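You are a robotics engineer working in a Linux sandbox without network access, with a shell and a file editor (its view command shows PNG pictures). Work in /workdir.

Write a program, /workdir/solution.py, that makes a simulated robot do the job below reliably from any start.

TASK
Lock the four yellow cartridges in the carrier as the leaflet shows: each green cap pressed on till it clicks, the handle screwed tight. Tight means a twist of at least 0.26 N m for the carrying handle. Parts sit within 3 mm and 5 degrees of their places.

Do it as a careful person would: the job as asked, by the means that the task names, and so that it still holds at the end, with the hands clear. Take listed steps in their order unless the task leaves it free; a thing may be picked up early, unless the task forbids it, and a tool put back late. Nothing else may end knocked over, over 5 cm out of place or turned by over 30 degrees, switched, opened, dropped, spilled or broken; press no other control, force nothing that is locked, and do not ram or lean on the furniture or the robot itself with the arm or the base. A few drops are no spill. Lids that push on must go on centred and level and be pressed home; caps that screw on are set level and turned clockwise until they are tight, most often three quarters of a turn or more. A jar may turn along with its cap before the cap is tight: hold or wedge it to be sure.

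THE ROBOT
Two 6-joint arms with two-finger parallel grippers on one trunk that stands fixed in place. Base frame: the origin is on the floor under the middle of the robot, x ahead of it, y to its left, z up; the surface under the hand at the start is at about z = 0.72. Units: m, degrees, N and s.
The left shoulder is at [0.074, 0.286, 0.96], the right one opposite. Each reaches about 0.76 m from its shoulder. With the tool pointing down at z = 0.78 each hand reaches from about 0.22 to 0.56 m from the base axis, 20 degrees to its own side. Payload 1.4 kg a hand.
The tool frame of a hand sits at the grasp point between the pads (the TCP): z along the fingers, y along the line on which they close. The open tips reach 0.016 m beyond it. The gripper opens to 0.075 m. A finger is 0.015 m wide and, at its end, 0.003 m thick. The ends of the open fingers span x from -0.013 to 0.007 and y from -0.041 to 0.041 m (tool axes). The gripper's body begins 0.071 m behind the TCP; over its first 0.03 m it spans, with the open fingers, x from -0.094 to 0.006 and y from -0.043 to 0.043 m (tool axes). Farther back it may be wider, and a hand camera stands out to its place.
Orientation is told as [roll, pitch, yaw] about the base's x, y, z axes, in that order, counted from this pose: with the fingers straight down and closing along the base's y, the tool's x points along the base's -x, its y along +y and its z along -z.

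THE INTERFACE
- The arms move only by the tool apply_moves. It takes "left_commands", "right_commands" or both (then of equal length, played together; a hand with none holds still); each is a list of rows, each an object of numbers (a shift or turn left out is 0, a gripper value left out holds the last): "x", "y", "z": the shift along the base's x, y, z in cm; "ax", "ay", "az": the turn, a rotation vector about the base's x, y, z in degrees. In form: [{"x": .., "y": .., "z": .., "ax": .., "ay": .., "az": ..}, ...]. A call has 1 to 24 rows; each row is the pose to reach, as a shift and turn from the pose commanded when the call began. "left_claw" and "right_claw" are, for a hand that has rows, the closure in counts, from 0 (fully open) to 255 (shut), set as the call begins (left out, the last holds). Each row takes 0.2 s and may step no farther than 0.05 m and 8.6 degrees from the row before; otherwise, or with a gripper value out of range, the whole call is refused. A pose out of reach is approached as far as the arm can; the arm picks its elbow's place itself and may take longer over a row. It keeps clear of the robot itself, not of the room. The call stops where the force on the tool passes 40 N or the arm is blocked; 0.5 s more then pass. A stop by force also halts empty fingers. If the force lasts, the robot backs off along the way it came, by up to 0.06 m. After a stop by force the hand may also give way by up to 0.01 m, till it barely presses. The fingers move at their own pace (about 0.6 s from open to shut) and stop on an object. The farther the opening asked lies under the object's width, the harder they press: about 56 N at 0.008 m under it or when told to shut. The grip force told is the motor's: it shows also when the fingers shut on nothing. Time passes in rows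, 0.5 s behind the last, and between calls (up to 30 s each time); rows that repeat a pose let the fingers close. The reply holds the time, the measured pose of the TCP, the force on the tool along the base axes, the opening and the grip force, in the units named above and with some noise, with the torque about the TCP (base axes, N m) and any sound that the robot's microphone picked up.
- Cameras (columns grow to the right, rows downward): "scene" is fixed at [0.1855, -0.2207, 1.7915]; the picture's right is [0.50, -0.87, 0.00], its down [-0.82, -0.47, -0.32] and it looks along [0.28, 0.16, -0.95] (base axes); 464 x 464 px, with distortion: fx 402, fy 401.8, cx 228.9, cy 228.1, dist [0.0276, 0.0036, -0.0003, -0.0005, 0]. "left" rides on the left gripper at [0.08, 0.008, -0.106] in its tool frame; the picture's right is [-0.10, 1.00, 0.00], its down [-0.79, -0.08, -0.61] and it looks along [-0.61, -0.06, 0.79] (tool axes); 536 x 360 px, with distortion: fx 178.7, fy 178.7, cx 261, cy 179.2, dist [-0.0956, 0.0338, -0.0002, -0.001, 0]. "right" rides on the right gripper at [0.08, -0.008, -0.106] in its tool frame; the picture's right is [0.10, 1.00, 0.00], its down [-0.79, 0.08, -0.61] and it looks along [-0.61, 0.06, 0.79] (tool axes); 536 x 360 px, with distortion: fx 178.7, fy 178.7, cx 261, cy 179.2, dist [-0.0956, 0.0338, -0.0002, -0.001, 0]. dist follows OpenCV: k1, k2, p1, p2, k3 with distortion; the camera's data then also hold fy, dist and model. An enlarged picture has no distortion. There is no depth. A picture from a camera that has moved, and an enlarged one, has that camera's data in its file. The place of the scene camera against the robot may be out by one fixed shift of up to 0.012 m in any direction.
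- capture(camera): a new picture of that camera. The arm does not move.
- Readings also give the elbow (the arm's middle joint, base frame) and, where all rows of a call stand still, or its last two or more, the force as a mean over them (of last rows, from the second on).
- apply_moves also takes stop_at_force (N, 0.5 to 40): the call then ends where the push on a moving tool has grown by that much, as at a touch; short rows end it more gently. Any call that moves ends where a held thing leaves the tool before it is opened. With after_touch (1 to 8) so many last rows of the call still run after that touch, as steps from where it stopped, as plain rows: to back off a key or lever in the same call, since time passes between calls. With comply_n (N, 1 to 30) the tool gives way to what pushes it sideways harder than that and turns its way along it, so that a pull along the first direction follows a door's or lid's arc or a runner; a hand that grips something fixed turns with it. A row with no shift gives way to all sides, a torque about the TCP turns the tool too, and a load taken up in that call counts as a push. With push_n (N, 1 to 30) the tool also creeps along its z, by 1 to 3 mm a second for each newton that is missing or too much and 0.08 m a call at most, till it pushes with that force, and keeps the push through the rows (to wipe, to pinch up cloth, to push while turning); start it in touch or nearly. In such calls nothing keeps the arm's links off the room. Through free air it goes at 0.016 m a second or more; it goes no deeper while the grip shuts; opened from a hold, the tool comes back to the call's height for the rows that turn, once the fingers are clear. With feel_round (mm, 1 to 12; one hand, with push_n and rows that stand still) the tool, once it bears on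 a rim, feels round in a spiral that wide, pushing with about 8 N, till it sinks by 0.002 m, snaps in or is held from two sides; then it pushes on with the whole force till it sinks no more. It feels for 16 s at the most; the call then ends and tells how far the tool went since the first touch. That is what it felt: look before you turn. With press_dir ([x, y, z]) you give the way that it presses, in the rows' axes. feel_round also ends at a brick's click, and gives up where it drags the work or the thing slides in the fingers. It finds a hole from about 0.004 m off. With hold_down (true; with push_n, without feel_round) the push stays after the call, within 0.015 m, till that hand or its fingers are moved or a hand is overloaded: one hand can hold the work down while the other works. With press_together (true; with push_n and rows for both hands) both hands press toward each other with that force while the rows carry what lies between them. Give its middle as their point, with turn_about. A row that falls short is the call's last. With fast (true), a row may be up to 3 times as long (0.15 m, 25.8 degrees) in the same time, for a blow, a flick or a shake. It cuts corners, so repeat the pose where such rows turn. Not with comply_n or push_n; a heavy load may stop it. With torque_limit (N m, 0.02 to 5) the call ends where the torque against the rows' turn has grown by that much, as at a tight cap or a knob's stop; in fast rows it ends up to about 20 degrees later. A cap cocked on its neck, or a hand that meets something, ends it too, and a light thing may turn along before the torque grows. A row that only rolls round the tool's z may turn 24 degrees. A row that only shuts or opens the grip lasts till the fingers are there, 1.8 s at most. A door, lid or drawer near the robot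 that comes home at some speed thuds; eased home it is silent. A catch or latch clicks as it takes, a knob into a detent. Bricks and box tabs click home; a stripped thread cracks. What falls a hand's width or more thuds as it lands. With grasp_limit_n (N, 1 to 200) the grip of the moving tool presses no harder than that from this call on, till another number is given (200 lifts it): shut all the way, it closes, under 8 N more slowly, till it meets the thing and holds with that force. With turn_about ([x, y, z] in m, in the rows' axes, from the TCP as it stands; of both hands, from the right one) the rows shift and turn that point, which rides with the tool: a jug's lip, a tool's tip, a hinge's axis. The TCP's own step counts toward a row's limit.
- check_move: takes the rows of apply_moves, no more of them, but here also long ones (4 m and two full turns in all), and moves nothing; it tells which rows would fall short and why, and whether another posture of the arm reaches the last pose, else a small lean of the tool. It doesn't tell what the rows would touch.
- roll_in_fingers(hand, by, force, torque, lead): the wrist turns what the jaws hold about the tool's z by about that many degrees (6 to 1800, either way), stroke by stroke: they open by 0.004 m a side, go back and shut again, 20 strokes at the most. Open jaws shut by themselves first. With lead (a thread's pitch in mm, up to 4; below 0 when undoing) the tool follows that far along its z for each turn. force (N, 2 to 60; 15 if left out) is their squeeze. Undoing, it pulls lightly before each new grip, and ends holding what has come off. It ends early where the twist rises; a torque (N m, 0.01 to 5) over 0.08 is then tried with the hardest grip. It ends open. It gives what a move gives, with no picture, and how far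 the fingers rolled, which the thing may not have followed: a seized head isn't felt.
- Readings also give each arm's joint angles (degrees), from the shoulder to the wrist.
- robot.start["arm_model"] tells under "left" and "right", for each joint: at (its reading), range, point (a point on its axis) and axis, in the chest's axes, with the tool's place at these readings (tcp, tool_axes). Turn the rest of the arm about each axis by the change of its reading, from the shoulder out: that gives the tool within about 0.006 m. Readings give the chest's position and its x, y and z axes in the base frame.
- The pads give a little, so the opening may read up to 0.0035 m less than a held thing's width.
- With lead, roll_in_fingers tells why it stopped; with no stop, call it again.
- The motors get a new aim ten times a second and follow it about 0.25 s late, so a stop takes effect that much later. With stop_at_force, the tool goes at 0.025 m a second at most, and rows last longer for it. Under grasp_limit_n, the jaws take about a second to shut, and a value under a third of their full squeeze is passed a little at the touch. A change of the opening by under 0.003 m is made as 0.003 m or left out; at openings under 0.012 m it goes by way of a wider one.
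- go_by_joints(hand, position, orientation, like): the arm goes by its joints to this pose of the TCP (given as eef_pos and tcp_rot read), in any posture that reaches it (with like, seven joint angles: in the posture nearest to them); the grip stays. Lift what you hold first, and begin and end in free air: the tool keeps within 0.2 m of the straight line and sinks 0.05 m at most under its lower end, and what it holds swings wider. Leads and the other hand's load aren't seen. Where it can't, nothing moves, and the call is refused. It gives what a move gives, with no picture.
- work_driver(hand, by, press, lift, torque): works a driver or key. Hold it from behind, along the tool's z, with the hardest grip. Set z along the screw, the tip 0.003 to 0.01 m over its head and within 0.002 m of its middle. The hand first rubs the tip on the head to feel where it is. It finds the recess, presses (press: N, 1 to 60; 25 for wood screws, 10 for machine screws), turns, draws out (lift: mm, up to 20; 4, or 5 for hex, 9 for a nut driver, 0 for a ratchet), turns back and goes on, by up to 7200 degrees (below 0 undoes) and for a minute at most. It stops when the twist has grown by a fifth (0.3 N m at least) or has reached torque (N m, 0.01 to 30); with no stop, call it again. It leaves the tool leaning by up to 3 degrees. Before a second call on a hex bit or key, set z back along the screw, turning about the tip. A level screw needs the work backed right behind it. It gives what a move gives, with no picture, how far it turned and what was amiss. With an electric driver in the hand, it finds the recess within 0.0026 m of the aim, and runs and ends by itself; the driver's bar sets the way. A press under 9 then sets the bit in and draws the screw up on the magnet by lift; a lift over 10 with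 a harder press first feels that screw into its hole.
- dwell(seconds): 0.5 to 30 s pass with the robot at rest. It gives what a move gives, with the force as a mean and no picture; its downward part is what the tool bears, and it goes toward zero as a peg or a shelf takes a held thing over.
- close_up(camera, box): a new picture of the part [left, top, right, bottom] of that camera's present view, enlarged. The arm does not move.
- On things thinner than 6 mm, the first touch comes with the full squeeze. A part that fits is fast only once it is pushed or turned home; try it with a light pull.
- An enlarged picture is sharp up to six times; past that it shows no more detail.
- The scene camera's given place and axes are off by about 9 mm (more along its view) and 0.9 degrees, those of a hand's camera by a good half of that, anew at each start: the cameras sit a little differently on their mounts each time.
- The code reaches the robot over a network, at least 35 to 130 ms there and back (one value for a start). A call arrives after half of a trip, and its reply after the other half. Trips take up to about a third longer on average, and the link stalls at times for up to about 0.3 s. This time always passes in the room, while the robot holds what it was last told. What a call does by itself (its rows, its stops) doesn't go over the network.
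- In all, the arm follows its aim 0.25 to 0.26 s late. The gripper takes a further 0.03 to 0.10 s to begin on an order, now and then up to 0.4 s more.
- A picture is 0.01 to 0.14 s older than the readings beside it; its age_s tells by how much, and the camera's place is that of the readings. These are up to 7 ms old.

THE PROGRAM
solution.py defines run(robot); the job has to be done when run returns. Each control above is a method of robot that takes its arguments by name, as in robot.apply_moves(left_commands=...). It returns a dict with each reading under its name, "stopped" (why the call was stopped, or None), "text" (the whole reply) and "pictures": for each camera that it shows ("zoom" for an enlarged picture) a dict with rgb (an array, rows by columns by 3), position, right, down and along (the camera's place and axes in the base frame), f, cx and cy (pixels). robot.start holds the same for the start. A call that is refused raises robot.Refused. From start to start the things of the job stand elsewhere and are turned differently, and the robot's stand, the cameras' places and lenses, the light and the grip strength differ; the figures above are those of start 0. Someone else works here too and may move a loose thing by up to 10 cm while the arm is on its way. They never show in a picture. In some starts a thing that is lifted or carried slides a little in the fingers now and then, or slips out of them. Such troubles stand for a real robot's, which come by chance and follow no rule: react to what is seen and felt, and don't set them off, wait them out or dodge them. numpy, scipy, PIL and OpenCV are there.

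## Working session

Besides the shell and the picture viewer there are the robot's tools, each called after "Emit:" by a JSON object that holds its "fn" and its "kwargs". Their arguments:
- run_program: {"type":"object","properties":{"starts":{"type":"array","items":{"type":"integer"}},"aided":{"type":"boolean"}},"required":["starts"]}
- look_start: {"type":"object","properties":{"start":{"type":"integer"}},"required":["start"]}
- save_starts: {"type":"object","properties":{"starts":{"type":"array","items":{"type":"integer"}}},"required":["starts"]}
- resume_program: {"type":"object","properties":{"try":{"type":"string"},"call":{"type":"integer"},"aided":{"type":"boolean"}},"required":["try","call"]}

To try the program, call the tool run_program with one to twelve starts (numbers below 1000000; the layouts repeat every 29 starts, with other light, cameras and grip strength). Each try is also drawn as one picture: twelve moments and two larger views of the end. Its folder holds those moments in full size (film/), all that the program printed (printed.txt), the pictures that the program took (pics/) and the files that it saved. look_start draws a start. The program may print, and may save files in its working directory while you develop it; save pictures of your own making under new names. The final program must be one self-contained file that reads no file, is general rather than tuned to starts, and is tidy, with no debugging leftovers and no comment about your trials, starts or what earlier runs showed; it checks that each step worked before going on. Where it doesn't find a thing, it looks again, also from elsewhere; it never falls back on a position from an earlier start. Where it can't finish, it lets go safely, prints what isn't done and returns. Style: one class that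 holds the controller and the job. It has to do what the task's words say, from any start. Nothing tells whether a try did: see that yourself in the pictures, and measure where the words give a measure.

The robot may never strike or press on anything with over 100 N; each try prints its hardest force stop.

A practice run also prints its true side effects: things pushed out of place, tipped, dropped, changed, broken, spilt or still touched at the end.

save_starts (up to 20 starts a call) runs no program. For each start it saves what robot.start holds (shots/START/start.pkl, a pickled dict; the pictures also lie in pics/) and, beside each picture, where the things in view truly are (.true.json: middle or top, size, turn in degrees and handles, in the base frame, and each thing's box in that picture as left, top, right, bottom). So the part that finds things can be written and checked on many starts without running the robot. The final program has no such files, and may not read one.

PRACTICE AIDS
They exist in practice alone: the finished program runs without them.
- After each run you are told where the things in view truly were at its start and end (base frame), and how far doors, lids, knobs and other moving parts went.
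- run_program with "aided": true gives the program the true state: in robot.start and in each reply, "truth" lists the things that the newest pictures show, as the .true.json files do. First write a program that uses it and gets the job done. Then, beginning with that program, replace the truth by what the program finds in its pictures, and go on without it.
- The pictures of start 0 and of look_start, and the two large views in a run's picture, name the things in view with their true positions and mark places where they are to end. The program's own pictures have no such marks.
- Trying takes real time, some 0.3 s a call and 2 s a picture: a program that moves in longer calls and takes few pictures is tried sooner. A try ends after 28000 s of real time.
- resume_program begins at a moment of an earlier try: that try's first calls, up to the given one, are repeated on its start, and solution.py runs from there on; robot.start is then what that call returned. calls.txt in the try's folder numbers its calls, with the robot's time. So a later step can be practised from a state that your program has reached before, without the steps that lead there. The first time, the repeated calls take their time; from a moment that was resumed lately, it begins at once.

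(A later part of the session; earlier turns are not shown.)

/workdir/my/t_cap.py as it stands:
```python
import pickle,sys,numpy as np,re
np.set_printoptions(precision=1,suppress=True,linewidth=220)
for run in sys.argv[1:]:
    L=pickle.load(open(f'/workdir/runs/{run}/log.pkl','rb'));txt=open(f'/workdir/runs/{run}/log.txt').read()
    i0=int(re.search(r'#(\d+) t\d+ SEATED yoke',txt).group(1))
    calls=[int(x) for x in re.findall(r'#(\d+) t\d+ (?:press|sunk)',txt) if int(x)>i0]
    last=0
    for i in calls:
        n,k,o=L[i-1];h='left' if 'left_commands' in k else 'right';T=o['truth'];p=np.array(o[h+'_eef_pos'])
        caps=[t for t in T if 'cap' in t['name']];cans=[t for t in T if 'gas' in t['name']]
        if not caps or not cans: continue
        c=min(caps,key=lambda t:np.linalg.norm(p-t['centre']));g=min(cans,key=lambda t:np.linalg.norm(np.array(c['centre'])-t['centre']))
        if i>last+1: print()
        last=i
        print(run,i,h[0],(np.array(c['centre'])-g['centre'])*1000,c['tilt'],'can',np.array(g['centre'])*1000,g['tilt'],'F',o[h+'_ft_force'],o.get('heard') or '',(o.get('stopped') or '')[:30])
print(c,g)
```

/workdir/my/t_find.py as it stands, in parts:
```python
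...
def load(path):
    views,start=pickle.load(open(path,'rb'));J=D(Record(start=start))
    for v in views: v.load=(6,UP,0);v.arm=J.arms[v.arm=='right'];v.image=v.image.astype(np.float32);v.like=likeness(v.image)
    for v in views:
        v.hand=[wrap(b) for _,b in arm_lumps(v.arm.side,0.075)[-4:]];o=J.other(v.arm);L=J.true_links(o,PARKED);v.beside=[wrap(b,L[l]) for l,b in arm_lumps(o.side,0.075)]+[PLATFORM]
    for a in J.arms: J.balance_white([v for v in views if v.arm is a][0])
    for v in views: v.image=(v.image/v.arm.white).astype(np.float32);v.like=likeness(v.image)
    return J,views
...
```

Emit:
{"fn": "run_program", "kwargs": {"starts": [42,71,72,62,63,65,66,67], "aided": true}}

```text
start 42: the program ran to its end; ended at 725 s after 522 calls; force stops 0; side effects: none; picture: runs/042_start42/film.png
truly, at the start (base frame, m): yellow gas cartridge middle [0.447, 0.19, 0.83], turned -62.0 degrees; yellow gas cartridge middle [0.345, 0.293, 0.83], turned 109.0 degrees; yellow gas cartridge middle [0.295, 0.185, 0.83], turned 118.0 degrees; yellow gas cartridge middle [0.37, 0.412, 0.83], turned -50.0 degrees; yoke plate middle [0.435, -0.315, 0.76], turned -90.0 degrees; carrying handle middle [0.567, -0.03, 0.739], turned 86.0 degrees; green stem cap middle [0.334, -0.098, 0.744], turned 48.0 degrees; green stem cap middle [0.532, -0.205, 0.744], turned -12.0 degrees; green stem cap middle [0.545, 0.091, 0.744], turned 25.0 degrees; green stem cap middle [0.421, -0.141, 0.744], turned 29.0 degrees; carrier base middle [0.405, 0.02, 0.843], turned -90.0 degrees; cartridge board middle [0.385, 0.02, 0.733], turned -90.0 degrees
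truly, at the end (base frame, m): yellow gas cartridge middle [0.446, 0.06, 0.838], turned -146.0 degrees; yellow gas cartridge middle [0.366, -0.02, 0.838], turned 88.0 degrees; yellow gas cartridge middle [0.445, -0.02, 0.838], turned 152.0 degrees; yellow gas cartridge middle [0.366, 0.06, 0.838], turned -95.0 degrees; yoke plate middle [0.406, 0.021, 0.928], turned -89.0 degrees; carrying handle middle [0.405, 0.02, 0.965], turned 66.0 degrees; green stem cap middle [0.445, -0.02, 0.933], turned 17.0 degrees; green stem cap middle [0.366, 0.06, 0.933], turned 23.0 degrees; green stem cap middle [0.446, 0.06, 0.933], turned 47.0 degrees; green stem cap middle [0.366, -0.02, 0.933], turned 51.0 degrees; carrier base middle [0.405, 0.02, 0.843], turned -90.0 degrees
Done: all parts fitted, handle tight.

start 71: the program ran to its end; ended at 1383 s after 1058 calls; force stops 1, the hardest at 41 N; side effects: none; picture: runs/042_start71/film.png
truly, at the start (base frame, m): yellow gas cartridge middle [0.447, 0.19, 0.83], turned -62.0 degrees; yellow gas cartridge middle [0.345, 0.293, 0.83], turned 109.0 degrees; yellow gas cartridge middle [0.295, 0.185, 0.83], turned 118.0 degrees; yellow gas cartridge middle [0.37, 0.412, 0.83], turned -50.0 degrees; yoke plate middle [0.435, -0.315, 0.76], turned -90.0 degrees; carrying handle middle [0.567, -0.03, 0.739], turned 86.0 degrees; green stem cap middle [0.334, -0.098, 0.744], turned 48.0 degrees; green stem cap middle [0.532, -0.205, 0.744], turned -12.0 degrees; green stem cap middle [0.545, 0.091, 0.744], turned 25.0 degrees; green stem cap middle [0.421, -0.141, 0.744], turned 29.0 degrees; carrier base middle [0.405, 0.02, 0.843], turned -90.0 degrees; cartridge board middle [0.385, 0.02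, 0.733], turned -90.0 degrees
truly, at the end (base frame, m): yellow gas cartridge middle [0.446, -0.021, 0.838], turned -17.0 degrees; yellow gas cartridge middle [0.366, 0.06, 0.838], turned 84.0 degrees; yellow gas cartridge middle [0.365, -0.02, 0.838], turned 103.0 degrees; yellow gas cartridge middle [0.445, 0.059, 0.838], turned -153.0 degrees; yoke plate middle [0.406, 0.021, 0.928], turned -92.0 degrees; carrying handle middle [0.406, 0.02, 0.965], turned 119.0 degrees; green stem cap middle [0.365, -0.02, 0.933], turned 12.0 degrees; green stem cap middle [0.446, -0.021, 0.933], turned 16.0 degrees; green stem cap middle [0.445, 0.059, 0.933], turned 27.0 degrees; green stem cap middle [0.366, 0.06, 0.933], turned 53.0 degrees; carrier base middle [0.406, 0.02, 0.843], turned -90.0 degrees
Setback: the cap doesn't go into its seat
Setback: the cap doesn't go into its seat
Setback: the cap doesn't go into its seat
Setback: the cap doesn't go into its seat
Done: all parts fitted, handle tight.

start 72: the program ran to its end; ended at 795 s after 557 calls; force stops 0; side effects: none; picture: runs/042_start72/film.png
truly, at the start (base frame, m): yellow gas cartridge middle [0.451, 0.116, 0.83], turned -34.0 degrees; yellow gas cartridge middle [0.393, 0.235, 0.83], turned 9.0 degrees; yellow gas cartridge middle [0.321, 0.106, 0.83], turned 24.0 degrees; yellow gas cartridge middle [0.21, 0.145, 0.83], turned -64.0 degrees; yoke plate middle [0.385, -0.415, 0.76], turned -90.0 degrees; carrying handle middle [0.512, 0.017, 0.739], turned 66.0 degrees; green stem cap middle [0.202, -0.196, 0.744], turned 150.0 degrees; green stem cap middle [0.496, -0.096, 0.744], turned 25.0 degrees; green stem cap middle [0.209, 0.024, 0.744], turned 3.0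 degrees; green stem cap middle [0.287, -0.218, 0.744], turned 37.0 degrees; carrier base middle [0.355, -0.08, 0.843], turned -90.0 degrees; cartridge board middle [0.335, -0.08, 0.733], turned -90.0 degrees; carrier leaflet middle [0.686, -0.26, 0.853], turned -101.0 degrees
truly, at the end (base frame, m): yellow gas cartridge middle [0.315, -0.12, 0.838], turned -44.0 degrees; yellow gas cartridge middle [0.396, -0.121, 0.838], turned 39.0 degrees; yellow gas cartridge middle [0.395, -0.04, 0.838], turned 10.0 degrees; yellow gas cartridge middle [0.316, -0.04, 0.838], turned -100.0 degrees; yoke plate middle [0.356, -0.08, 0.928], turned -90.0 degrees; carrying handle middle [0.355, -0.08, 0.965], turned 30.0 degrees; green stem cap middle [0.396, -0.121, 0.933], turned 78.0 degrees; green stem cap middle [0.395, -0.04, 0.933], turned -5.0 degrees; green stem cap middle [0.315, -0.12, 0.933], turned 130.0 degrees; green stem cap middle [0.316, -0.04, 0.933], turned 132.0 degrees; carrier base middle [0.355, -0.08, 0.843], turned -90.0 degrees; cartridge board middle [0.335, -0.08, 0.733], turned -90.0 degrees
Done: all parts fitted, handle tight.

start 62: the program ran to its end; ended at 887 s after 640 calls; force stops 0; side effects: none; picture: runs/042_start62/film.png
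truly, at the start (base frame, m): yellow gas cartridge middle [0.739, 0.259, 0.753], turned 93.0 degrees; yellow gas cartridge middle [0.734, 0.135, 0.753], turned 92.0 degrees; yellow gas cartridge middle [0.436, 0.161, 0.83], turned 179.0 degrees; yellow gas cartridge middle [0.306, 0.188, 0.83], turned -156.0 degrees; yoke plate middle [0.485, -0.315, 0.76], turned -90.0 degrees; carrying handle middle [0.298, -0.168, 0.748], turned 161.0 degrees; green stem cap middle [0.593, -0.25, 0.744], turned 30.0 degrees; green stem cap middle [0.278, -0.113, 0.744], turned 177.0 degrees; green stem cap middle [0.362, -0.115, 0.744], turned 39.0 degrees; green stem cap middle [0.507, -0.193, 0.744], turned 179.0 degrees; carrier base middle [0.455, 0.02, 0.843], turned -90.0 degrees; cartridge board middle [0.435, 0.02, 0.733], turned -90.0 degrees; carrier leaflet middle [0.76, -0.183, 0.853], turned -84.0 degrees
truly, at the end (base frame, m): yellow gas cartridge middle [0.415, 0.06, 0.838], turned 149.0 degrees; yellow gas cartridge middle [0.416, -0.02, 0.838], turned 136.0 degrees; yellow gas cartridge middle [0.495, -0.021, 0.838], turned -141.0 degrees; yellow gas cartridge middle [0.496, 0.059, 0.838], turned 174.0 degrees; yoke plate middle [0.456, 0.02, 0.928], turned -91.0 degrees; carrying handle middle [0.455, 0.02, 0.965], turned 29.0 degrees; green stem cap middle [0.496, 0.059, 0.933], turned 67.0 degrees; green stem cap middle [0.416, -0.02, 0.933], turned 147.0 degrees; green stem cap middle [0.415, 0.06, 0.933], turned 119.0 degrees; green stem cap middle [0.495, -0.021, 0.933], turned -162.0 degrees
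Setback: the cap slipped out of the fingers
Setback: the handle slipped out of the fingers
Done: all parts fitted, handle tight.

start 63: the program ran to its end; ended at 917 s after 631 calls; force stops 0; side effects: none; picture: runs/042_start63/film.png
truly, at the start (base frame, m): yellow gas cartridge middle [0.555, 0.307, 0.83], turned -131.0 degrees; yellow gas cartridge middle [0.606, 0.417, 0.83], turned -50.0 degrees; yellow gas cartridge middle [0.351, 0.203, 0.83], turned -4.0 degrees; yellow gas cartridge middle [0.468, 0.186, 0.83], turned -60.0 degrees; yoke plate middle [0.535, -0.315, 0.76], turned -90.0 degrees; carrying handle middle [0.375, -0.207, 0.748], turned 58.0 degrees; green stem cap middle [0.35, 0.0, 0.744], turned 56.0 degrees; green stem cap middle [0.635, -0.103, 0.744], turned 106.0 degrees; green stem cap middle [0.516, -0.168, 0.744], turned -164.0 degrees; green stem cap middle [0.628, 0.035, 0.744], turned 154.0 degrees; carrier base middle [0.505, 0.02, 0.843], turned -90.0 degrees; cartridge board middle [0.485, 0.02, 0.733], turned -90.0 degrees
truly, at the end (base frame, m): yellow gas cartridge middle [0.466, 0.059, 0.838], turned 167.0 degrees; yellow gas cartridge middle [0.465, -0.02, 0.838], turned -92.0 degrees; yellow gas cartridge middle [0.545, -0.02, 0.838], turned 24.0 degrees; yellow gas cartridge middle [0.545, 0.06, 0.838], turned -121.0 degrees; yoke plate middle [0.506, 0.02, 0.928], turned -89.0 degrees; carrying handle middle [0.505, 0.02, 0.965], turned 114.0 degrees; green stem cap middle [0.465, -0.02, 0.933], turned 36.0 degrees; green stem cap middle [0.545, -0.02, 0.933], turned 102.0 degrees; green stem cap middle [0.545, 0.06, 0.933], turned -157.0 degrees; green stem cap middle [0.466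, 0.059, 0.933], turned -136.0 degrees
Setback: the cartridge slipped out of the fingers
Setback: the cartridge slipped out of the fingers
Setback: the yoke plate slipped out of the fingers
Setback: the yoke plate isn't where it was
Setback: the yoke plate isn't where it was
Setback: the cap isn't where it was
Done: all parts fitted, handle tight.

start 65: the program crashed; ended at 2090 s after 1154 calls; force stops 0; side effects: none; picture: runs/042_start65/film.png
truly, at the start (base frame, m): yellow gas cartridge middle [0.514, 0.243, 0.83], turned 177.0 degrees; yellow gas cartridge middle [0.341, 0.273, 0.83], turned 8.0 degrees; yellow gas cartridge middle [0.469, 0.35, 0.83], turned -122.0 degrees; yellow gas cartridge middle [0.313, 0.054, 0.83], turned -16.0 degrees; yoke plate middle [0.485, -0.365, 0.76], turned -90.0 degrees; carrying handle middle [0.322, -0.185, 0.748], turned 170.0 degrees; green stem cap middle [0.309, -0.104, 0.744], turned 107.0 degrees; green stem cap middle [0.289, -0.25, 0.744], turned -54.0 degrees; green stem cap middle [0.509, -0.228, 0.744], turned 155.0 degrees; green stem cap middle [0.568, -0.182, 0.744], turned 51.0 degrees; carrier base middle [0.455, -0.03, 0.843], turned -90.0 degrees; cartridge board middle [0.435, -0.03, 0.733], turned -90.0 degrees
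truly, at the end (base frame, m): yellow gas cartridge middle [0.495, 0.01, 0.838], turned 68.0 degrees; yellow gas cartridge middle [0.415, -0.071, 0.838], turned -66.0 degrees; yellow gas cartridge middle [0.415, 0.009, 0.838], turned -158.0 degrees; yellow gas cartridge middle [0.495, -0.071, 0.838], turned -101.0 degrees; yoke plate middle [0.454, -0.031, 0.928], turned -90.0 degrees; carrying handle middle [0.322, -0.185, 0.748], turned 170.0 degrees; green stem cap middle [0.415, 0.009, 0.933], turned 130.0 degrees; green stem cap middle [0.415, -0.071, 0.933], turned -81.0 degrees; green stem cap middle [0.445, -0.092, 0.929], turned 174.0 degrees; green stem cap middle [0.495, -0.071, 0.933], turned 21.0 degrees; carrier base middle [0.455, -0.03, 0.843], turned -90.0 degrees
Setback: the cartridge slipped out of the fingers
Setback: the cap slipped out of the fingers
Setback: the cap isn't where it was
Setback: no cap can be seen and grasped
Setback: no cap can be seen and grasped
Setback: no cap can be seen and grasped
Setback: no cap can be seen and grasped
Setback: no cap can be seen and grasped
Setback: no cap can be seen and grasped
Setback: no cap can be seen and grasped
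Setback: no cap can be seen and grasped
Setback: no cap can be seen and grasped
Setback: no cap can be seen and grasped
Traceback (most recent call last):
  File "/workdir/my/job.py", line 2020, in attempt
    step()
    ~~~~^^
  File "/workdir/my/job.py", line 1998, in work
    self.fit(kind, seats)
    ~~~~~~~~^^^^^^^^^^^^^
  File "/workdir/my/job.py", line 1880, in fit
    arm, seat, spin = self.fetch(kind, seats)
                      ~~~~~~~~~~^^^^^^^^^^^^^
  File "/workdir/my/job.py", line 1860, in fetch
    plan = self.choose(kind, [self.seating(kind, seat) for seat in seats])
  File "/workdir/my/job.py", line 1853, in choose
    raise RuntimeError(f"no {kind.name} can be seen and grasped")
RuntimeError: no cap can be seen and grasped

During handling of the above exception, another exception occurred:

Traceback (most recent call last):
  File "solution.py", line 19, in run
    try: J.run()
         ~~~~~^^
  File "/workdir/my/job.py", line 2038, in run
    if not (self.attempt(self.work) or any(self.attempt(self.recover, self.work) for _ in range(MOST_SETBACKS))):
                                       ~~~^^^^^^^^^^^^^^^^^^^^^^^^^^^^^^^^^^^^^^^^^^^^^^^^^^^^^^^^^^^^^^^^^^^^^
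  File "/workdir/my/job.py", line 2038, in <genexpr>
    if not (self.attempt(self.work) or any(self.attempt(self.recover, self.work) for _ in range(MOST_SETBACKS))):
                                           ~~~~~~~~~~~~^^^^^^^^^^^^^^^^^^^^^^^^^
  File "/workdir/my/job.py", line 2023, in attempt
    self.note("setback")
    ~~~~~~~~~^^^^^^^^^^^
  File "/workdir/my/dev.py", line 83, in note
    if s.nset>s.most: raise SystemError('too many setbacks')
                      ^^^^^^^^^^^^^^^^^^^^^^^^^^^^^^^^^^^^^^
SystemError: too many setbacks

start 66: the program ran to its end; ended at 885 s after 629 calls; force stops 0; side effects: none; picture: runs/042_start66/film.png
truly, at the start (base frame, m): yellow gas cartridge middle [0.39, 0.202, 0.83], turned 152.0 degrees; yellow gas cartridge middle [0.467, 0.336, 0.83], turned 179.0 degrees; yellow gas cartridge middle [0.207, 0.139, 0.83], turned 110.0 degrees; yellow gas cartridge middle [0.286, 0.362, 0.83], turned 123.0 degrees; yoke plate middle [0.385, -0.315, 0.76], turned -90.0 degrees; carrying handle middle [0.476, -0.166, 0.748], turned 178.0 degrees; green stem cap middle [0.27, -0.16, 0.744], turned 38.0 degrees; green stem cap middle [0.355, -0.205, 0.744], turned 145.0 degrees; green stem cap middle [0.396, -0.094, 0.744], turned -126.0 degrees; green stem cap middle [0.179, -0.263, 0.744], turned -92.0 degrees; carrier base middle [0.355, 0.02, 0.843], turned -90.0 degrees; cartridge board middle [0.335, 0.02, 0.733], turned -90.0 degrees; carrier leaflet middle [0.68, -0.171, 0.853], turned -81.0 degrees
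truly, at the end (base frame, m): yellow gas cartridge middle [0.394, -0.021, 0.838], turned 126.0 degrees; yellow gas cartridge middle [0.314, -0.021, 0.838], turned 12.0 degrees; yellow gas cartridge middle [0.316, 0.059, 0.838], turned 105.0 degrees; yellow gas cartridge middle [0.396, 0.059, 0.838], turned -26.0 degrees; yoke plate middle [0.355, 0.019, 0.928], turned 0.0 degrees; carrying handle middle [0.355, 0.019, 0.965], turned -149.0 degrees; green stem cap middle [0.316, 0.059, 0.933], turned 77.0 degrees; green stem cap middle [0.314, -0.021, 0.933], turned 163.0 degrees; green stem cap middle [0.396, 0.059, 0.933], turned -167.0 degrees; green stem cap middle [0.394, -0.021, 0.933], turned -131.0 degrees; carrier base middle [0.355, 0.019, 0.843], turned -90.0 degrees
Setback: the cartridge slipped out of the fingers
Setback: the cartridge isn't where it was
Setback: the cap slipped out of the fingers
Setback: the handle slipped out of the fingers
Done: all parts fitted, handle tight.

start 67: the program ran to its end; ended at 683 s after 492 calls; force stops 0; side effects: none; picture: runs/042_start67/film.png
truly, at the start (base frame, m): yellow gas cartridge middle [0.353, 0.374, 0.83], turned 13.0 degrees; yellow gas cartridge middle [0.459, 0.445, 0.83], turned 100.0 degrees; yellow gas cartridge middle [0.5, 0.242, 0.83], turned -143.0 degrees; yellow gas cartridge middle [0.273, 0.087, 0.83], turned 93.0 degrees; yoke plate middle [0.435, -0.315, 0.76], turned -90.0 degrees; carrying handle middle [0.512, 0.152, 0.748], turned 37.0 degrees; green stem cap middle [0.46, -0.097, 0.744], turned 129.0 degrees; green stem cap middle [0.336, -0.193, 0.744], turned -170.0 degrees; green stem cap middle [0.533, 0.079, 0.744], turned -3.0 degrees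; green stem cap middle [0.504, -0.169, 0.744], turned -112.0 degrees; carrier base middle [0.405, 0.02, 0.843], turned -90.0 degrees; cartridge board middle [0.385, 0.02, 0.733], turned -90.0 degrees; carrier leaflet middle [0.723, -0.216, 0.853], turned -88.0 degrees
truly, at the end (base frame, m): yellow gas cartridge middle [0.365, 0.06, 0.838], turned -21.0 degrees; yellow gas cartridge middle [0.365, -0.02, 0.838], turned 86.0 degrees; yellow gas cartridge middle [0.445, 0.059, 0.838], turned 132.0 degrees; yellow gas cartridge middle [0.446, -0.021, 0.838], turned 129.0 degrees; yoke plate middle [0.405, 0.019, 0.928], turned -89.0 degrees; carrying handle middle [0.405, 0.02, 0.965], turned 25.0 degrees; green stem cap middle [0.446, -0.021, 0.933], turned 68.0 degrees; green stem cap middle [0.365, -0.02, 0.933], turned -145.0 degrees; green stem cap middle [0.445, 0.059, 0.933], turned 48.0 degrees; green stem cap middle [0.365, 0.06, 0.933], turned -73.0 degrees; carrier base middle [0.405, 0.02, 0.843], turned -90.0 degrees
Done: all parts fitted, handle tight.
```

```bash
cd /workdir/my; export OMP_NUM_THREADS=1; python3 t_cap.py 042_start71 | cut -c1-170 | head -130
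```

```text
042_start71 319 r [ -4.  -3. 104.] 2 can [371. -16. 841.] 4 F [4.9, 3.8, 4.6]  

042_start71 325 r [ -5.  -3. 104.] 2 can [371. -16. 841.] 4 F [-7.9, -5.6, -1.9]  

042_start71 332 r [ -6.  -4. 103.] 3 can [371. -16. 841.] 4 F [-2.2, -1.8, 1.8]  

042_start71 340 r [ -1.  -3. 104.] 3 can [371. -16. 841.] 4 F [-2.7, -2.1, 0.7]  

042_start71 347 r [ -1.  -1. 103.] 4 can [371. -16. 841.] 4 F [-5.1, -4.8, -1.0]  

042_start71 354 r [ -4.  -3. 103.] 4 can [371. -16. 841.] 4 F [-2.9, -2.6, 1.8]  

042_start71 362 r [ -4.  -2. 103.] 5 can [371. -16. 841.] 4 F [-0.4, -0.9, 1.5]  

042_start71 377 r [-6. -5. 97.] 5 can [371. -16. 841.] 4 F [-2.0, -0.9, 2.6]  
042_start71 378 r [-7. -6. 97.] 11 can [371. -16. 841.] 4 F [-2.6, -1.3, -1.2]  stopped in row 8 (right hand):

042_start71 392 r [ -11. -141.  -93.] 8 can [445. -21. 838.] 0 F [2.2, 1.3, 3.8]  

042_start71 429 r [ 0.  0. 96.] 1 can [367.  61. 839.] 0 F [5.1, 5.1, 2.6]  
042_start71 430 r [ 0.  0. 95.] 0 can [366.  60. 838.] 0 F [4.8, 5.3, -1.2] snap 

042_start71 465 l [ 0.  0. 96.] 1 can [445.  59. 838.] 0 F [8.0, -4.0, 1.7]  
042_start71 466 l [ 0.  0. 95.] 0 can [445.  59. 838.] 0 F [-5.6, 2.6, -1.5] snap 

042_start71 501 r [ 1.  3. 96.] 1 can [445. -21. 838.] 0 F [1.9, 2.1, 0.8]  
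042_start71 502 r [ 1.  2. 97.] 0 can [445. -21. 838.] 0 F [4.2, 2.5, 0.5]  

042_start71 514 r [ 1.  2. 96.] 0 can [444. -20. 839.] 1 F [-1.0, -0.1, 0.3]  
042_start71 515 r [ 0.  0. 94.] 0 can [446. -21. 839.] 0 F [-4.9, -2.5, 0.3] snap 

042_start71 548 r [ -5.  -4. 104.] 0 can [371. -16. 841.] 4 F [1.4, 1.8, 0.4]  

042_start71 555 r [ -4.   0. 104.] 1 can [371. -16. 841.] 4 F [-4.2, -3.7, 0.2]  

042_start71 565 r [ -5.  -3. 104.] 1 can [371. -16. 841.] 4 F [-4.2, -3.4, 1.0]  

042_start71 572 r [ -4.  -1. 104.] 1 can [371. -16. 841.] 4 F [-2.1, -2.4, 0.3]  

042_start71 579 r [ -5.  -3. 104.] 1 can [371. -16. 841.] 4 F [2.2, 2.5, 4.8]  

042_start71 587 r [ -4.  -3. 104.] 2 can [371. -16. 841.] 4 F [-2.8, -1.4, 0.8]  

042_start71 597 r [ -1.  -1. 104.] 2 can [371. -16. 841.] 4 F [0.9, 1.9, 4.6]  

042_start71 602 r [ -5.  -2. 104.] 2 can [371. -16. 841.] 4 F [-1.4, -0.7, 0.4]  

042_start71 615 r [  20. -129.  -97.] 2 can [371. -16. 841.] 4 F [0.2, 1.0, 4.6]  

042_start71 640 r [ -4.  -3. 104.] 2 can [371. -16. 841.] 4 F [-3.3, -1.8, -1.0]  

042_start71 652 r [-7. -4. 97.] 1 can [371. -16. 841.] 4 F [2.2, 2.6, 5.3]  
042_start71 653 r [-8. -5. 95.] 11 can [371. -16. 841.] 4 F [2.4, 1.7, 6.4]  

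042_start71 662 r [ -6.  -3. 102.] 10 can [371. -16. 841.] 4 F [-0.4, -0.2, 4.1]  

042_start71 668 r [ -5.  -3. 102.] 11 can [371. -16. 841.] 4 F [-5.5, -5.2, -3.3]  

042_start71 677 r [ -6.  -3. 102.] 10 can [371. -16. 841.] 4 F [-2.8, -2.5, 1.4]  

042_start71 686 r [ -6.  -6. 102.] 9 can [371. -16. 841.] 4 F [-8.6, -7.2, -4.6]  

042_start71 695 r [ -6.  -5. 102.] 9 can [371. -16. 841.] 4 F [-3.1, -3.9, -0.7]  

042_start71 704 r [ -3.  -6. 103.] 9 can [371. -16. 841.] 4 F [-7.3, -5.4, -4.0]  

042_start71 717 r [  19. -129.  -96.] 7 can [371. -16. 841.] 4 F [2.0, 1.0, 4.5]  

042_start71 748 r [ -5.  -3. 104.] 0 can [371. -16. 841.] 4 F [-9.2, -8.5, -3.0]  

042_start71 755 r [ -5.  -3. 104.] 0 can [371. -16. 841.] 4 F [3.3, 2.4, 2.2]  

042_start71 769 r [-7. -5. 97.] 1 can [371. -16. 841.] 4 F [0.6, 0.7, 6.4]  
042_start71 770 r [-9. -6. 96.] 12 can [371. -17. 840.] 4 F [-1.6, -2.0, 2.7]  

042_start71 784 r [  2.   1. 100.] 13 can [366. -20. 838.] 0 F [-2.3, -1.6, 3.6]  
042_start71 785 r [ 5.  3. 96.] 11 can [366. -20. 838.] 0 F [-8.4, -7.0, -2.4]  

042_start71 795 r [ -1.  -2. 100.] 11 can [366. -20. 838.] 0 F [-1.9, -1.3, -0.6]  
042_start71 796 r [ -2.  -2. 100.] 6 can [366. -20. 838.] 0 F [-8.3, -8.5, -4.0]  

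042_start71 807 r [-2. -3. 99.] 6 can [366. -20. 838.] 0 F [2.2, 1.6, -0.1]  
042_start71 808 r [-4. -5. 99.] 6 can [366. -19. 838.] 0 F [8.6, 7.5, 2.1]  

042_start71 817 r [ -2.  -4. 101.] 7 can [366. -19. 838.] 0 F [-1.6, -1.5, -0.9]  
042_start71 818 r [ -1.  -6. 100.] 7 can [366. -19. 838.] 0 F [-3.6, -3.8, -2.4]  

042_start71 828 r [-2. -2. 99.] 7 can [366. -20. 838.] 0 F [-8.3, -6.5, -5.0]  
042_start71 829 r [ -3.  -3. 100.] 7 can [366. -20. 838.] 0 F [-3.4, -2.2, -3.5]  

042_start71 842 r [  22. -128.  -93.] 6 can [366. -20. 838.] 0 F [-1.0, -1.1, 4.9]  

042_start71 872 r [ 0.  0. 96.] 1 can [365. -19. 838.] 0 F [2.7, 3.5, 4.2]  
042_start71 873 r [ 0.  0. 94.] 0 can [365. -20. 839.] 0 F [5.6, 4.0, 0.2] snap 

042_start71 915 r [ 0.  0. 95.] 0 can [446. -20. 838.] 0 F [2.8, 4.0, -1.3]  

042_start71 917 r [ 0.  0. 95.] 0 can [446. -20. 838.] 0 F [2.0, 1.5, 1.1]  
{'name': 'green stem cap', 'centre': [0.446, -0.02, 0.933], 'size': [0.025, 0.025, 0.018], 'yaw': 16.0, 'tilt': 0, 'foot_top_z': [0.924, 0.942]} {'name': 'yellow gas cart
```

```bash
cd /workdir/my; cat sl.sh; ./sl.sh 042_start71 170 | head -70
```

```text
#!/bin/bash
# short log
grep -E "SETBACK|!!|PLAN|PECK|ENDS|GONE|SEARCH|RECONS|tighten|rivals|SURVEY|press" /workdir/runs/$1/log.txt | grep -v "'heard': 'snap'" | sed -e 's/; the commanded pose is now the measured one//' | cut -c1-${2:-170}
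  #26 t44 rivals cap ['m0.90 f293 ax[0. 0.]', 'm0.54 f168 ax[0. 0.]']
  #26 t44 rivals cap ['m0.91 f456 ax[0. 0.]', 'm0.70 f333 ax[0. 0.]']
  #26 t44 rivals handle ['m0.41 f861 ax[-0.5 -0.8]', 'm0.40 f899 ax[-0.5  0.8]', 'm0.70 f1391 ax[ 1.  -0.2]', 'm0.32 f1024 ax[0.3 0.9]', 'm0.44 f759 ax[0. 1.]', 'm0.36 f6
SURVEY []
#34 t68 PLAN handle at[578.1 -35.1 738.2] right cost 16.2 w32 tilt 170 -> stop[ 293.8 -213.   771.6] lean 134
  #38 t76 rivals handle ['m0.66 f9912 ax[ 0.7 -0. ]', 'm0.45 f8844 ax[-1.   0.2]', 'm0.51 f4976 ax[ 1.  -0.2]', 'm0.22 f2645 ax[0. 0.]', 'm0.25 f2848 ax[0. 0.]', 'm0.13 f
  #62 t102 rivals handle ['m0.44 f2944 ax[0.  0.7]', 'm0.72 f8291 ax[0. 1.]', 'm0.58 f7617 ax[0.3 0.9]', 'm0.25 f3308 ax[0. 0.]', 'm0.32 f3304 ax[0. 0.]']
#62 t102 PLAN cartridge at[458.  186.7 816.5] right cost 0.4 w65 tilt 50 -> seat[456.  -23.5 742.4] lean 0
  #82 t128 PECK aim[0. 0.] touched[4.7 4.7] h42.2
   #97 t149 press at[-0.6  1.6  1.4] lean[ 0.2 -0.1] F[1.9 0.  2.4]
   #98 t153 press at[0.2 2.  1.5] lean[ 0.  -0.5] F[1.1 0.  1.2]
#103 t157 PLAN cartridge at[380.8 409.  816.2] left cost 0.5 w65 tilt 50 -> seat[456.8  55.1 742.3] lean 0
   #136 t202 press at[1.2 1.5 2.1] lean[-0.7 -0.2] F[-0.5 -1.6 -1. ]
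   #137 t206 press at[1.  1.4 2. ] lean[-0.6 -0.2] F[-1.1 -0.4  0.4]
#142 t211 PLAN cartridge at[355.5 289.7 816.3] left cost 0.1 w65 tilt 30 -> seat[375.5  56.  742.2] lean 0
  #175 t261 PECK aim[0. 0.] touched[ 0.5 -1.2] h20.2
   #187 t278 press at[ 0.5 -0.3  1.3] lean[-0.2  0.1] F[-2.9  3.7 -0.9]
   #188 t282 press at[0.6 0.4 1.2] lean[-0.1  0.1] F[-0.7  0.5 -2.7]
#193 t286 PLAN cartridge at[305.5 181.2 816.2] right cost 0.8 w65 tilt 40 -> seat[376.  -24.1 742.5] lean 0
   #219 t325 press at[16.8 12.7 10.3] lean[-3.1 -1.9] F[-2.5 -2.5  1.1]
   #220 t329 press at[16.1 12.7  3.3] lean[-3.  -1.9] F[-3.9 -2.8 -2.5]
   #221 t333 press at[16.4 11.8  3.4] lean[-2.8 -1.9] F[-2.6 -1.6 -2.8]
  #226 t337 RECONSIDERED cartridge 0.44->0.89 err[-4.5 -5.3  5.7] true[-34.  -35.   10.5] tilt 1.8/5 yaw 103.0
   #239 t355 press at[5.8 5.1 8.4] lean[-1.1 -0.8] F[-4.2 -2.6  0.5]
   #240 t359 press at[6.2 4.6 8.5] lean[-1.1 -0.8] F[-3.9 -2.4 -0.3]
   #241 t363 press at[7.4 5.1 8.6] lean[-1.5 -1. ] F[-3.9 -3.6  0.7]
   #242 t367 press at[6.1 6.  8.4] lean[-1.3 -0.9] F[2.3 1.5 0.6]
   #243 t371 press at[8.2 5.3 8.6] lean[-1.6 -1. ] F[1.8 2.3 1.3]
  #248 t375 RECONSIDERED cartridge 0.49->0.94 err[-4.7 -5.4  7. ] true[-34.  -35.   10.5] tilt 1.4/5 yaw 103.0
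#248 t375 PLAN yoke plate at[ 446.4 -319.3  754.1] right cost 1.0 w30 tilt 35 -> seat[416.2  15.4 915. ] lean 0
  #270 t398 PECK aim[0. 0.] touched[2.2 2.3] h36.7
   #284 t418 press at[ 1.2 -1.   8.4] lean[-0.7  0.4] F[4.5 4.5 2.6]
   #285 t422 press at[ 0.8 -0.4  7.4] lean[-1.1  0.5] F[-7.2 -8.  -2.8]
   #286 t426 press at[ 1.8 -1.1  7.4] lean[-1.2  0.3] F[-4.6 -3.4 -1.2]
   #287 t430 press at[ 1.6 -1.   7. ] lean[-1.1  0.4] F[-6.2 -7.7 -2. ]
   !! #288 {'stopped': 'stopped in row 9 (right hand): the arm was blocked'}
   #288 t433 press at[ 2.6 -1.5  8.8] lean[-2.4  1.1] F[-4.  -5.2 -3.1]
#293 t436 PLAN cap at[ 432.1 -145.   743.3] right cost 1.9 w23 tilt 20 -> seat[375.5 -24.3 924.1] lean 0
  #296 t444 ENDS votes 1.00 axis[-0.  0.] err[ 0.1  0.1 -0.2] true[  16. -161.    0.] tilt 0.0/0 yaw 29.0
  #302 t449 ENDS votes 1.99 axis[-0.  0.] err[ 0.1 -0.3 -0.2] true[  16. -161.    0.] tilt 0.1/0 yaw 29.0
  #319 t466 PECK aim[0. 0.] touched[ 0.6 -0.7] h11.2
  #325 t473 PECK aim[-0.5  0.5] touched[-0.3  0.6] h11.3
  #332 t480 PECK aim[-1.  -0.8] touched[-1.7 -0.4] h10.2
  #340 t488 PECK aim[1.2 0.8] touched[1.8 1.7] h10.8
  #347 t494 PECK aim[1.  0.2] touched[3.1 2.4] h9.8
  #354 t502 PECK aim[1.  0.2] touched[ 0.7 -0.6] h10.9
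  #362 t509 PECK aim[0.2 1.5] touched[-0.5  1.8] h10.1
   !! #378 {'stopped': 'stopped in row 8 (right hand): the force on the tool passed its limit at 41 N (the readings are from after the stop)'}
   #378 t526 press at[-1.2 -0.4  3.1] lean[ 0.4 -0.4] F[-2.6 -1.3 -1.2]
  #378 t526 PECK aim[-0.8 -1.5] touched[-2.6 -2.8] h3.1
#382 t529 SETBACK the cap doesn't go into its seat
  #397 t544 ENDS votes 2.99 axis[ 0. -0.] err[-0.6  0.9 -0.2] true[  32. -182.    0.] tilt 0.0/0 yaw 31.0
#397 t544 PLAN cap at[ 446.9 -165.3  743.4] right cost 2.1 w23 tilt 25 -> seat[375.5  55.9 924.2] lean 0
  #401 t551 ENDS votes 3.99 axis[ 0. -0.] err[-0.6  0.7 -0.3] true[  32. -182.    0.] tilt 0.0/0 yaw 31.0
  #406 t555 ENDS votes 4.81 axis[ 0. -0.] err[-0.7  0.5 -0.3] true[  32. -182.    0.] tilt 0.0/0 yaw 31.0
   #430 t583 press at[ 0.5 -1.4 -0.8] lean[ 0.3 -0. ] F[ 4.8  5.3 -1.2]
#435 t586 PLAN cap at[555.   87.5 742.7] left cost 2.2 w23 tilt 25 -> seat[455.5  56.  924.2] lean 0
  #440 t597 ENDS votes 1.00 axis[0. 0.] err[-0.3  0.1 -1. ] true[140.  71.   0.] tilt 0.1/0 yaw 25.0
  #443 t598 ENDS votes 2.00 axis[0. 0.] err[-0.5  0.2 -1. ] true[140.  71.   0.] tilt 0.1/0 yaw 25.0
   #466 t625 press at[ 0.7  1.7 -2. ] lean[-0.1  0.1] F[-5.6  2.6 -1.5]
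#471 t628 PLAN cap at[ 542.5 -208.7  743.3] right cost 2.2 w23 tilt 25 -> seat[455.4 -22.9 924.3] lean 0
  #476 t637 ENDS votes 1.00 axis[-0.  0.] err[ 0.4  0.5 -0.4] true[ 127. -225.    0.] tilt 0.1/0 yaw -12.0
  #481 t640 ENDS votes 2.00 axis[-0.  0.] err[-0.1 -0.9 -0.4] true[ 127. -225.    0.] tilt 0.1/0 yaw -12.0
   #502 t664 press at[ 1.  -0.4  1.4] lean[-0.2 -0.2] F[4.2 2.5 0.5]
  #502 t664 PECK aim[0. 0.] touched[ 1.  -0.4] h1.4
   #515 t679 press at[ 1.8 -2.4 -0.8] lean[-0.1  0.2] F[-4.9 -2.5  0.3]
#520 t683 PLAN cap at[ 344.3 -102.1  743.4] right cost 6.1 w23 tilt 30 -> seat[376.1 -24.1 924.4] lean 0
  #524 t688 ENDS votes 0.88 axis[-0.  0.] err[-0.2  0.  -0.3] true[ -71. -118.    0.] tilt 0.1/0 yaw 48.0
  #529 t692 ENDS votes 1.59 axis[0. 0.] err[ 0.2  0.1 -0.3] true[ -71. -118.    0.] tilt 0.1/0 yaw 48.0
  #548 t712 PECK aim[0. 0.] touched[ 0.2 -2.1] h12.0
```

```bash
cd /workdir/my; awk '/#193 t286 PLAN/,/#248 t375 PLAN/' ../runs/042_start71/log.txt | cut -c1-220; python3 - <<'EOF'
import pickle,numpy as np
np.set_printoptions(precision=1,suppress=True,linewidth=220)
L=pickle.load(open('/workdir/runs/042_start71/log.pkl','rb'))
for i in range(200,250):
    n,k,o=L[i-1]
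    if n!='apply_moves': continue
    T=o['truth'];b=[t for t in T if t['name']=='carrier base']
    cans=[t for t in T if 'gas' in t['name']]
    if not cans: continue
    g=min(cans,key=lambda t:np.linalg.norm(np.array([.366,-.02,.85])-t['centre']))
    print(i,len(k.get('right_commands',[])),np.array(g['centre'])*1000-[366,-20,838],g['tilt'],g['yaw'],'eef',np.array(o['right_eef_pos'])*1000,o['right_tcp_rot'],'F',o['right_ft_force'],'w',o['right_width'], b and b[0]['centre'])
EOF
```

```text
#193 t286 PLAN cartridge at[305.5 181.2 816.2] right cost 0.8 w65 tilt 40 -> seat[376.  -24.1 742.5] lean 0
  #197 t295 look cartridge m0.86 p0.93 err[-0.7  0.1  0.7] true[-110.   165.    -0.5] tilt 0.1/0 yaw 118.0
  #200 t297 look cartridge m0.88 p0.92 err[0.3 0.1 0.7] true[-110.   165.    -0.5] tilt 0.1/0 yaw 118.0
  #203 t300 at grasp miss[ 1.1  0.1 -0.5]
  #207 t304 look cartridge m0.91 p0.92 err[-0.7 -0.2 -0.1] true[-108.   166.    33.5] tilt 1.0/1 yaw 118.0 hand[ 89.4  -0.  104.7]
  #210 t308 look cartridge m0.91 p0.94 err[-0.1  0.1  0.3] true[-47.  -45.   51.5] tilt 5.4/6 yaw 102.0 hand[ 89.6  -0.1 104.6]
   #213 t312 sink at[ 0.  -0.5 24.5] lean[-3.8 -3.5] F[-0.7  0.3 -2.3]
   #214 t314 sink at[ 0.6 -0.1 19.9] lean[-3.9 -3.7] F[ 1.   0.4 -1.3]
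   #215 t315 sink at[ 0.4  1.2 18.1] lean[-3.8 -4. ] F[-7.3 -5.5  0.2]
   #216 t317 sink at[-0.1  0.5 13.7] lean[-0.4 -0.2] F[-1.5 -2.5 -3.8]
   #217 t318 sink at[ 0.4  0.7 13.1] lean[-0.4 -0.3] F[-1.8 -0.8  1.6]
   #218 t321 sunk at[ 2.3  0.2 14.3] lean[-0.5 -0.1] F[-2.  -3.2  3.5]
   #219 t325 press at[16.8 12.7 10.3] lean[-3.1 -1.9] F[-2.5 -2.5  1.1]
   #220 t329 press at[16.1 12.7  3.3] lean[-3.  -1.9] F[-3.9 -2.8 -2.5]
   #221 t333 press at[16.4 11.8  3.4] lean[-2.8 -1.9] F[-2.6 -1.6 -2.8]
  #226 t337 look cartridge m0.44 p0.91 err[-5.7 -5.4 -3.1] true[-34.  -35.   10.5] tilt 0.2/5 yaw 103.0
  #226 t337 RECONSIDERED cartridge 0.44->0.89 err[-4.5 -5.3  5.7] true[-34.  -35.   10.5] tilt 1.8/5 yaw 103.0
  #229 t339 look cartridge m0.91 p0.94 err[-3.6 -4.6  5.1] true[-34.  -35.   10.5] tilt 2.9/5 yaw 103.0
  #233 t342 look cartridge m0.93 p0.94 err[-3.2 -4.3  4.8] true[-34.  -35.   10.5] tilt 2.9/5 yaw 103.0
  #235 t344 at grasp miss[ 1.   1.3 -1.3]
   #237 t348 sink at[1.7 3.2 7.7] lean[ 0.1 -0.1] F[ 2.3  1.1 -0.8]
   #238 t351 sunk at[3.9 3.1 9.3] lean[-0.5 -0.2] F[2.9 3.1 0.6]
   #239 t355 press at[5.8 5.1 8.4] lean[-1.1 -0.8] F[-4.2 -2.6  0.5]
   #240 t359 press at[6.2 4.6 8.5] lean[-1.1 -0.8] F[-3.9 -2.4 -0.3]
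   #241 t363 press at[7.4 5.1 8.6] lean[-1.5 -1. ] F[-3.9 -3.6  0.7]
   #242 t367 press at[6.1 6.  8.4] lean[-1.3 -0.9] F[2.3 1.5 0.6]
   #243 t371 press at[8.2 5.3 8.6] lean[-1.6 -1. ] F[1.8 2.3 1.3]
  #248 t375 look cartridge m0.49 p0.90 err[-5.8 -5.3 -3.3] true[-34.  -35.   10.5] tilt 0.3/5 yaw 103.0
  #248 t375 RECONSIDERED cartridge 0.49->0.94 err[-4.7 -5.4  7. ] true[-34.  -35.   10.5] tilt 1.4/5 yaw 103.0
#248 t375 SEATED cartridge err[-5.9 -5.1 -3.1] true[-34.  -35.   10.5] tilt 0.1/5 yaw 103.0
saved at0248 cpu 41
#248 t375 PLAN yoke plate at[ 446.4 -319.3  754.1] right cost 1.0 w30 tilt 35 -> seat[416.2  15.4 915. ] lean 0
201 3 [79. -1.  0.] 0 -17.0 eef [313.5 170.9 869.4] [0.2, -35.9, 58.9] F [0.4, 2.7, 1.1] w 0.075 [0.405, 0.02, 0.843]
202 1 [79. -1.  0.] 0 -17.0 eef [313.  171.1 868.5] [-0.2, -35.5, 59.0] F [-1.8, -2.5, 0.3] w 0.075 [0.405, 0.02, 0.843]
203 1 [79. -1.  0.] 0 -17.0 eef [313.4 169.7 867.2] [-0.1, -34.9, 58.7] F [-5.8, -10.9, -1.4] w 0.075 [0.405, 0.02, 0.843]
204 1 [79. -1.  0.] 0 -17.0 eef [313.4 170.7 868.3] [0.1, -34.9, 58.6] F [0.5, 0.3, 1.2] w 0.0661 [0.405, 0.02, 0.843]
205 7 [79. -1.  0.] 0 -17.0 eef [314.1 171.6 902.5] [0.3, -34.6, 58.5] F [-1.7, -3.4, -4.6] w 0.0661 [0.405, 0.02, 0.843]
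208 14 [-8. -5. 44.] 6 102.0 eef [366.5 -38.5 913.4] [0.5, -40.3, 42.8] F [-3.0, -2.1, -2.9] w 0.0661 [0.405, 0.02, 0.843]
211 4 [-3. -4. 36.] 6 103.0 eef [372.2 -37.2 904.4] [1.6, -40.2, 42.8] F [-0.6, -0.1, -2.2] w 0.0661 [0.405, 0.02, 0.843]
212 1 [-4. -6. 31.] 6 103.0 eef [369.6 -37.8 900.1] [0.8, -40.1, 43.3] F [0.9, 0.8, -0.9] w 0.0661 [0.405, 0.02, 0.843]
213 3 [-5. -7. 24.] 5 103.0 eef [368.6 -38.9 893.2] [0.8, -40.1, 43.3] F [-0.7, 0.3, -2.3] w 0.0661 [0.405, 0.02, 0.843]
214 3 [-6. -6. 20.] 6 103.0 eef [369.  -38.8 888.5] [0.9, -40.3, 43.2] F [1.0, 0.4, -1.3] w 0.0661 [0.405, 0.02, 0.843]
215 3 [-6. -5. 18.] 6 103.0 eef [369.  -38.  886.7] [1.2, -40.4, 43.1] F [-7.3, -5.5, 0.2] w 0.0661 [0.405, 0.02, 0.843]
216 7 [-1. -1. 14.] 0 103.0 eef [374.8 -31.5 884.8] [0.6, -35.4, 43.6] F [-1.5, -2.5, -3.8] w 0.0661 [0.405, 0.02, 0.843]
217 3 [-1. -1. 13.] 0 103.0 eef [375.4 -31.4 884.2] [0.7, -35.4, 43.5] F [-1.8, -0.8, 1.6] w 0.0661 [0.405, 0.02, 0.843]
218 9 [-1. -1. 13.] 0 103.0 eef [376.  -32.4 883.6] [0.5, -35.0, 43.7] F [-2.0, -3.2, 3.5] w 0.0661 [0.405, 0.02, 0.843]
219 17 [ 6.  5. 10.] 5 103.0 eef [385.2 -23.5 879. ] [-0.2, -38.3, 44.1] F [-2.5, -2.5, 1.1] w 0.0661 [0.405, 0.02, 0.843]
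220 17 [5. 5. 3.] 5 103.0 eef [384.8 -23.4 872. ] [-0.1, -38.2, 44.0] F [-3.9, -2.8, -2.5] w 0.0661 [0.405, 0.02, 0.843]
221 17 [5. 5. 3.] 5 103.0 eef [385.3 -24.2 872.1] [0.0, -38.1, 43.9] F [-2.6, -1.6, -2.8] w 0.0661 [0.405, 0.02, 0.843]
222 2 [5. 5. 3.] 5 103.0 eef [386.  -24.1 871.8] [0.2, -38.3, 43.7] F [-4.4, -3.0, 3.9] w 0.0661 [0.405, 0.02, 0.843]
223 1 [5. 5. 3.] 5 103.0 eef [384.7 -24.5 870.8] [-0.1, -38.3, 43.8] F [0.0, -0.6, 2.2] w 0.075 [0.405, 0.02, 0.843]
224 8 [5. 5. 3.] 5 103.0 eef [344.9 -65.9 926.4] [-0.2, -37.9, 43.9] F [4.3, 4.1, -0.5] w 0.075 [0.405, 0.02, 0.843]
227 2 [5. 5. 3.] 5 103.0 eef [338.3 -71.7 947.6] [1.4, -32.5, 43.1] F [-5.8, -3.1, -2.9] w 0.075 [0.405, 0.02, 0.843]
230 5 [5. 5. 3.] 5 103.0 eef [364.  -47.6 910.1] [1.5, -31.6, 43.1] F [-2.9, -2.4, -0.7] w 0.075 [0.405, 0.02, 0.843]
231 1 [5. 5. 3.] 5 103.0 eef [365.5 -45.8 907. ] [1.6, -31.6, 43.1] F [-5.8, -4.5, -0.7] w 0.075 [0.405, 0.02, 0.843]
234 3 [5. 5. 3.] 5 103.0 eef [379.2 -29.8 875.6] [1.5, -31.7, 42.6] F [3.7, 1.0, 0.6] w 0.075 [0.405, 0.02, 0.843]
235 1 [5. 5. 3.] 5 103.0 eef [380.8 -28.3 877.9] [1.3, -31.9, 43.0] F [-6.7, -5.4, -1.8] w 0.075 [0.405, 0.02, 0.843]
236 1 [5. 4. 3.] 5 103.0 eef [381.2 -27.4 879. ] [1.4, -32.1, 43.2] F [0.4, 0.2, 0.7] w 0.0662 [0.405, 0.02, 0.843]
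237 9 [4. 4. 3.] 4 103.0 eef [379.8 -26.9 877.9] [1.0, -35.0, 43.3] F [2.3, 1.1, -0.8] w 0.0662 [0.405, 0.02, 0.843]
238 8 [4. 4. 3.] 4 103.0 eef [379.8 -27.9 877.5] [0.6, -35.1, 43.6] F [2.9, 3.1, 0.6] w 0.0662 [0.405, 0.02, 0.843]
239 17 [5. 4. 3.] 5 103.0 eef [380.7 -26.9 877. ] [0.6, -36.1, 43.6] F [-4.2, -2.6, 0.5] w 0.0662 [0.405, 0.02, 0.843]
240 17 [5. 4. 3.] 5 103.0 eef [381.1 -27.4 877.1] [0.6, -36.1, 43.5] F [-3.9, -2.4, -0.3] w 0.0662 [0.405, 0.02, 0.843]
241 17 [5. 4. 3.] 5 103.0 eef [381.4 -27.5 877. ] [0.5, -36.6, 43.6] F [-3.9, -3.6, 0.7] w 0.0662 [0.405, 0.02, 0.843]
242 17 [5. 4. 3.] 5 103.0 eef [380.5 -26.3 876.9] [0.5, -36.4, 43.8] F [2.3, 1.5, 0.6] w 0.0662 [0.405, 0.02, 0.843]
243 17 [5. 5. 3.] 5 103.0 eef [382.1 -27.1 877. ] [0.4, -36.6, 43.8] F [1.8, 2.3, 1.3] w 0.0662 [0.405, 0.02, 0.843]
244 1 [5. 5. 3.] 5 103.0 eef [382.2 -27.1 877.2] [0.5, -36.5, 43.8] F [-3.5, -1.5, 0.0] w 0.0662 [0.405, 0.02, 0.843]
245 1 [5. 5. 3.] 5 103.0 eef [383.  -26.5 877.4] [0.4, -36.7, 43.8] F [-1.2, 0.0, -0.2] w 0.075 [0.405, 0.02, 0.843]
246 8 [5. 5. 3.] 5 103.0 eef [344.8 -64.7 942. ] [0.2, -36.9, 43.9] F [6.6, 4.2, 1.3] w 0.075 [0.405, 0.02, 0.843]
249 1 [5. 5. 3.] 5 103.0 eef [343.9 -66.5 941.7] [0.2, -36.6, 44.1] F [1.0, 1.7, 0.3] w 0.052 [0.405, 0.02, 0.843]
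```

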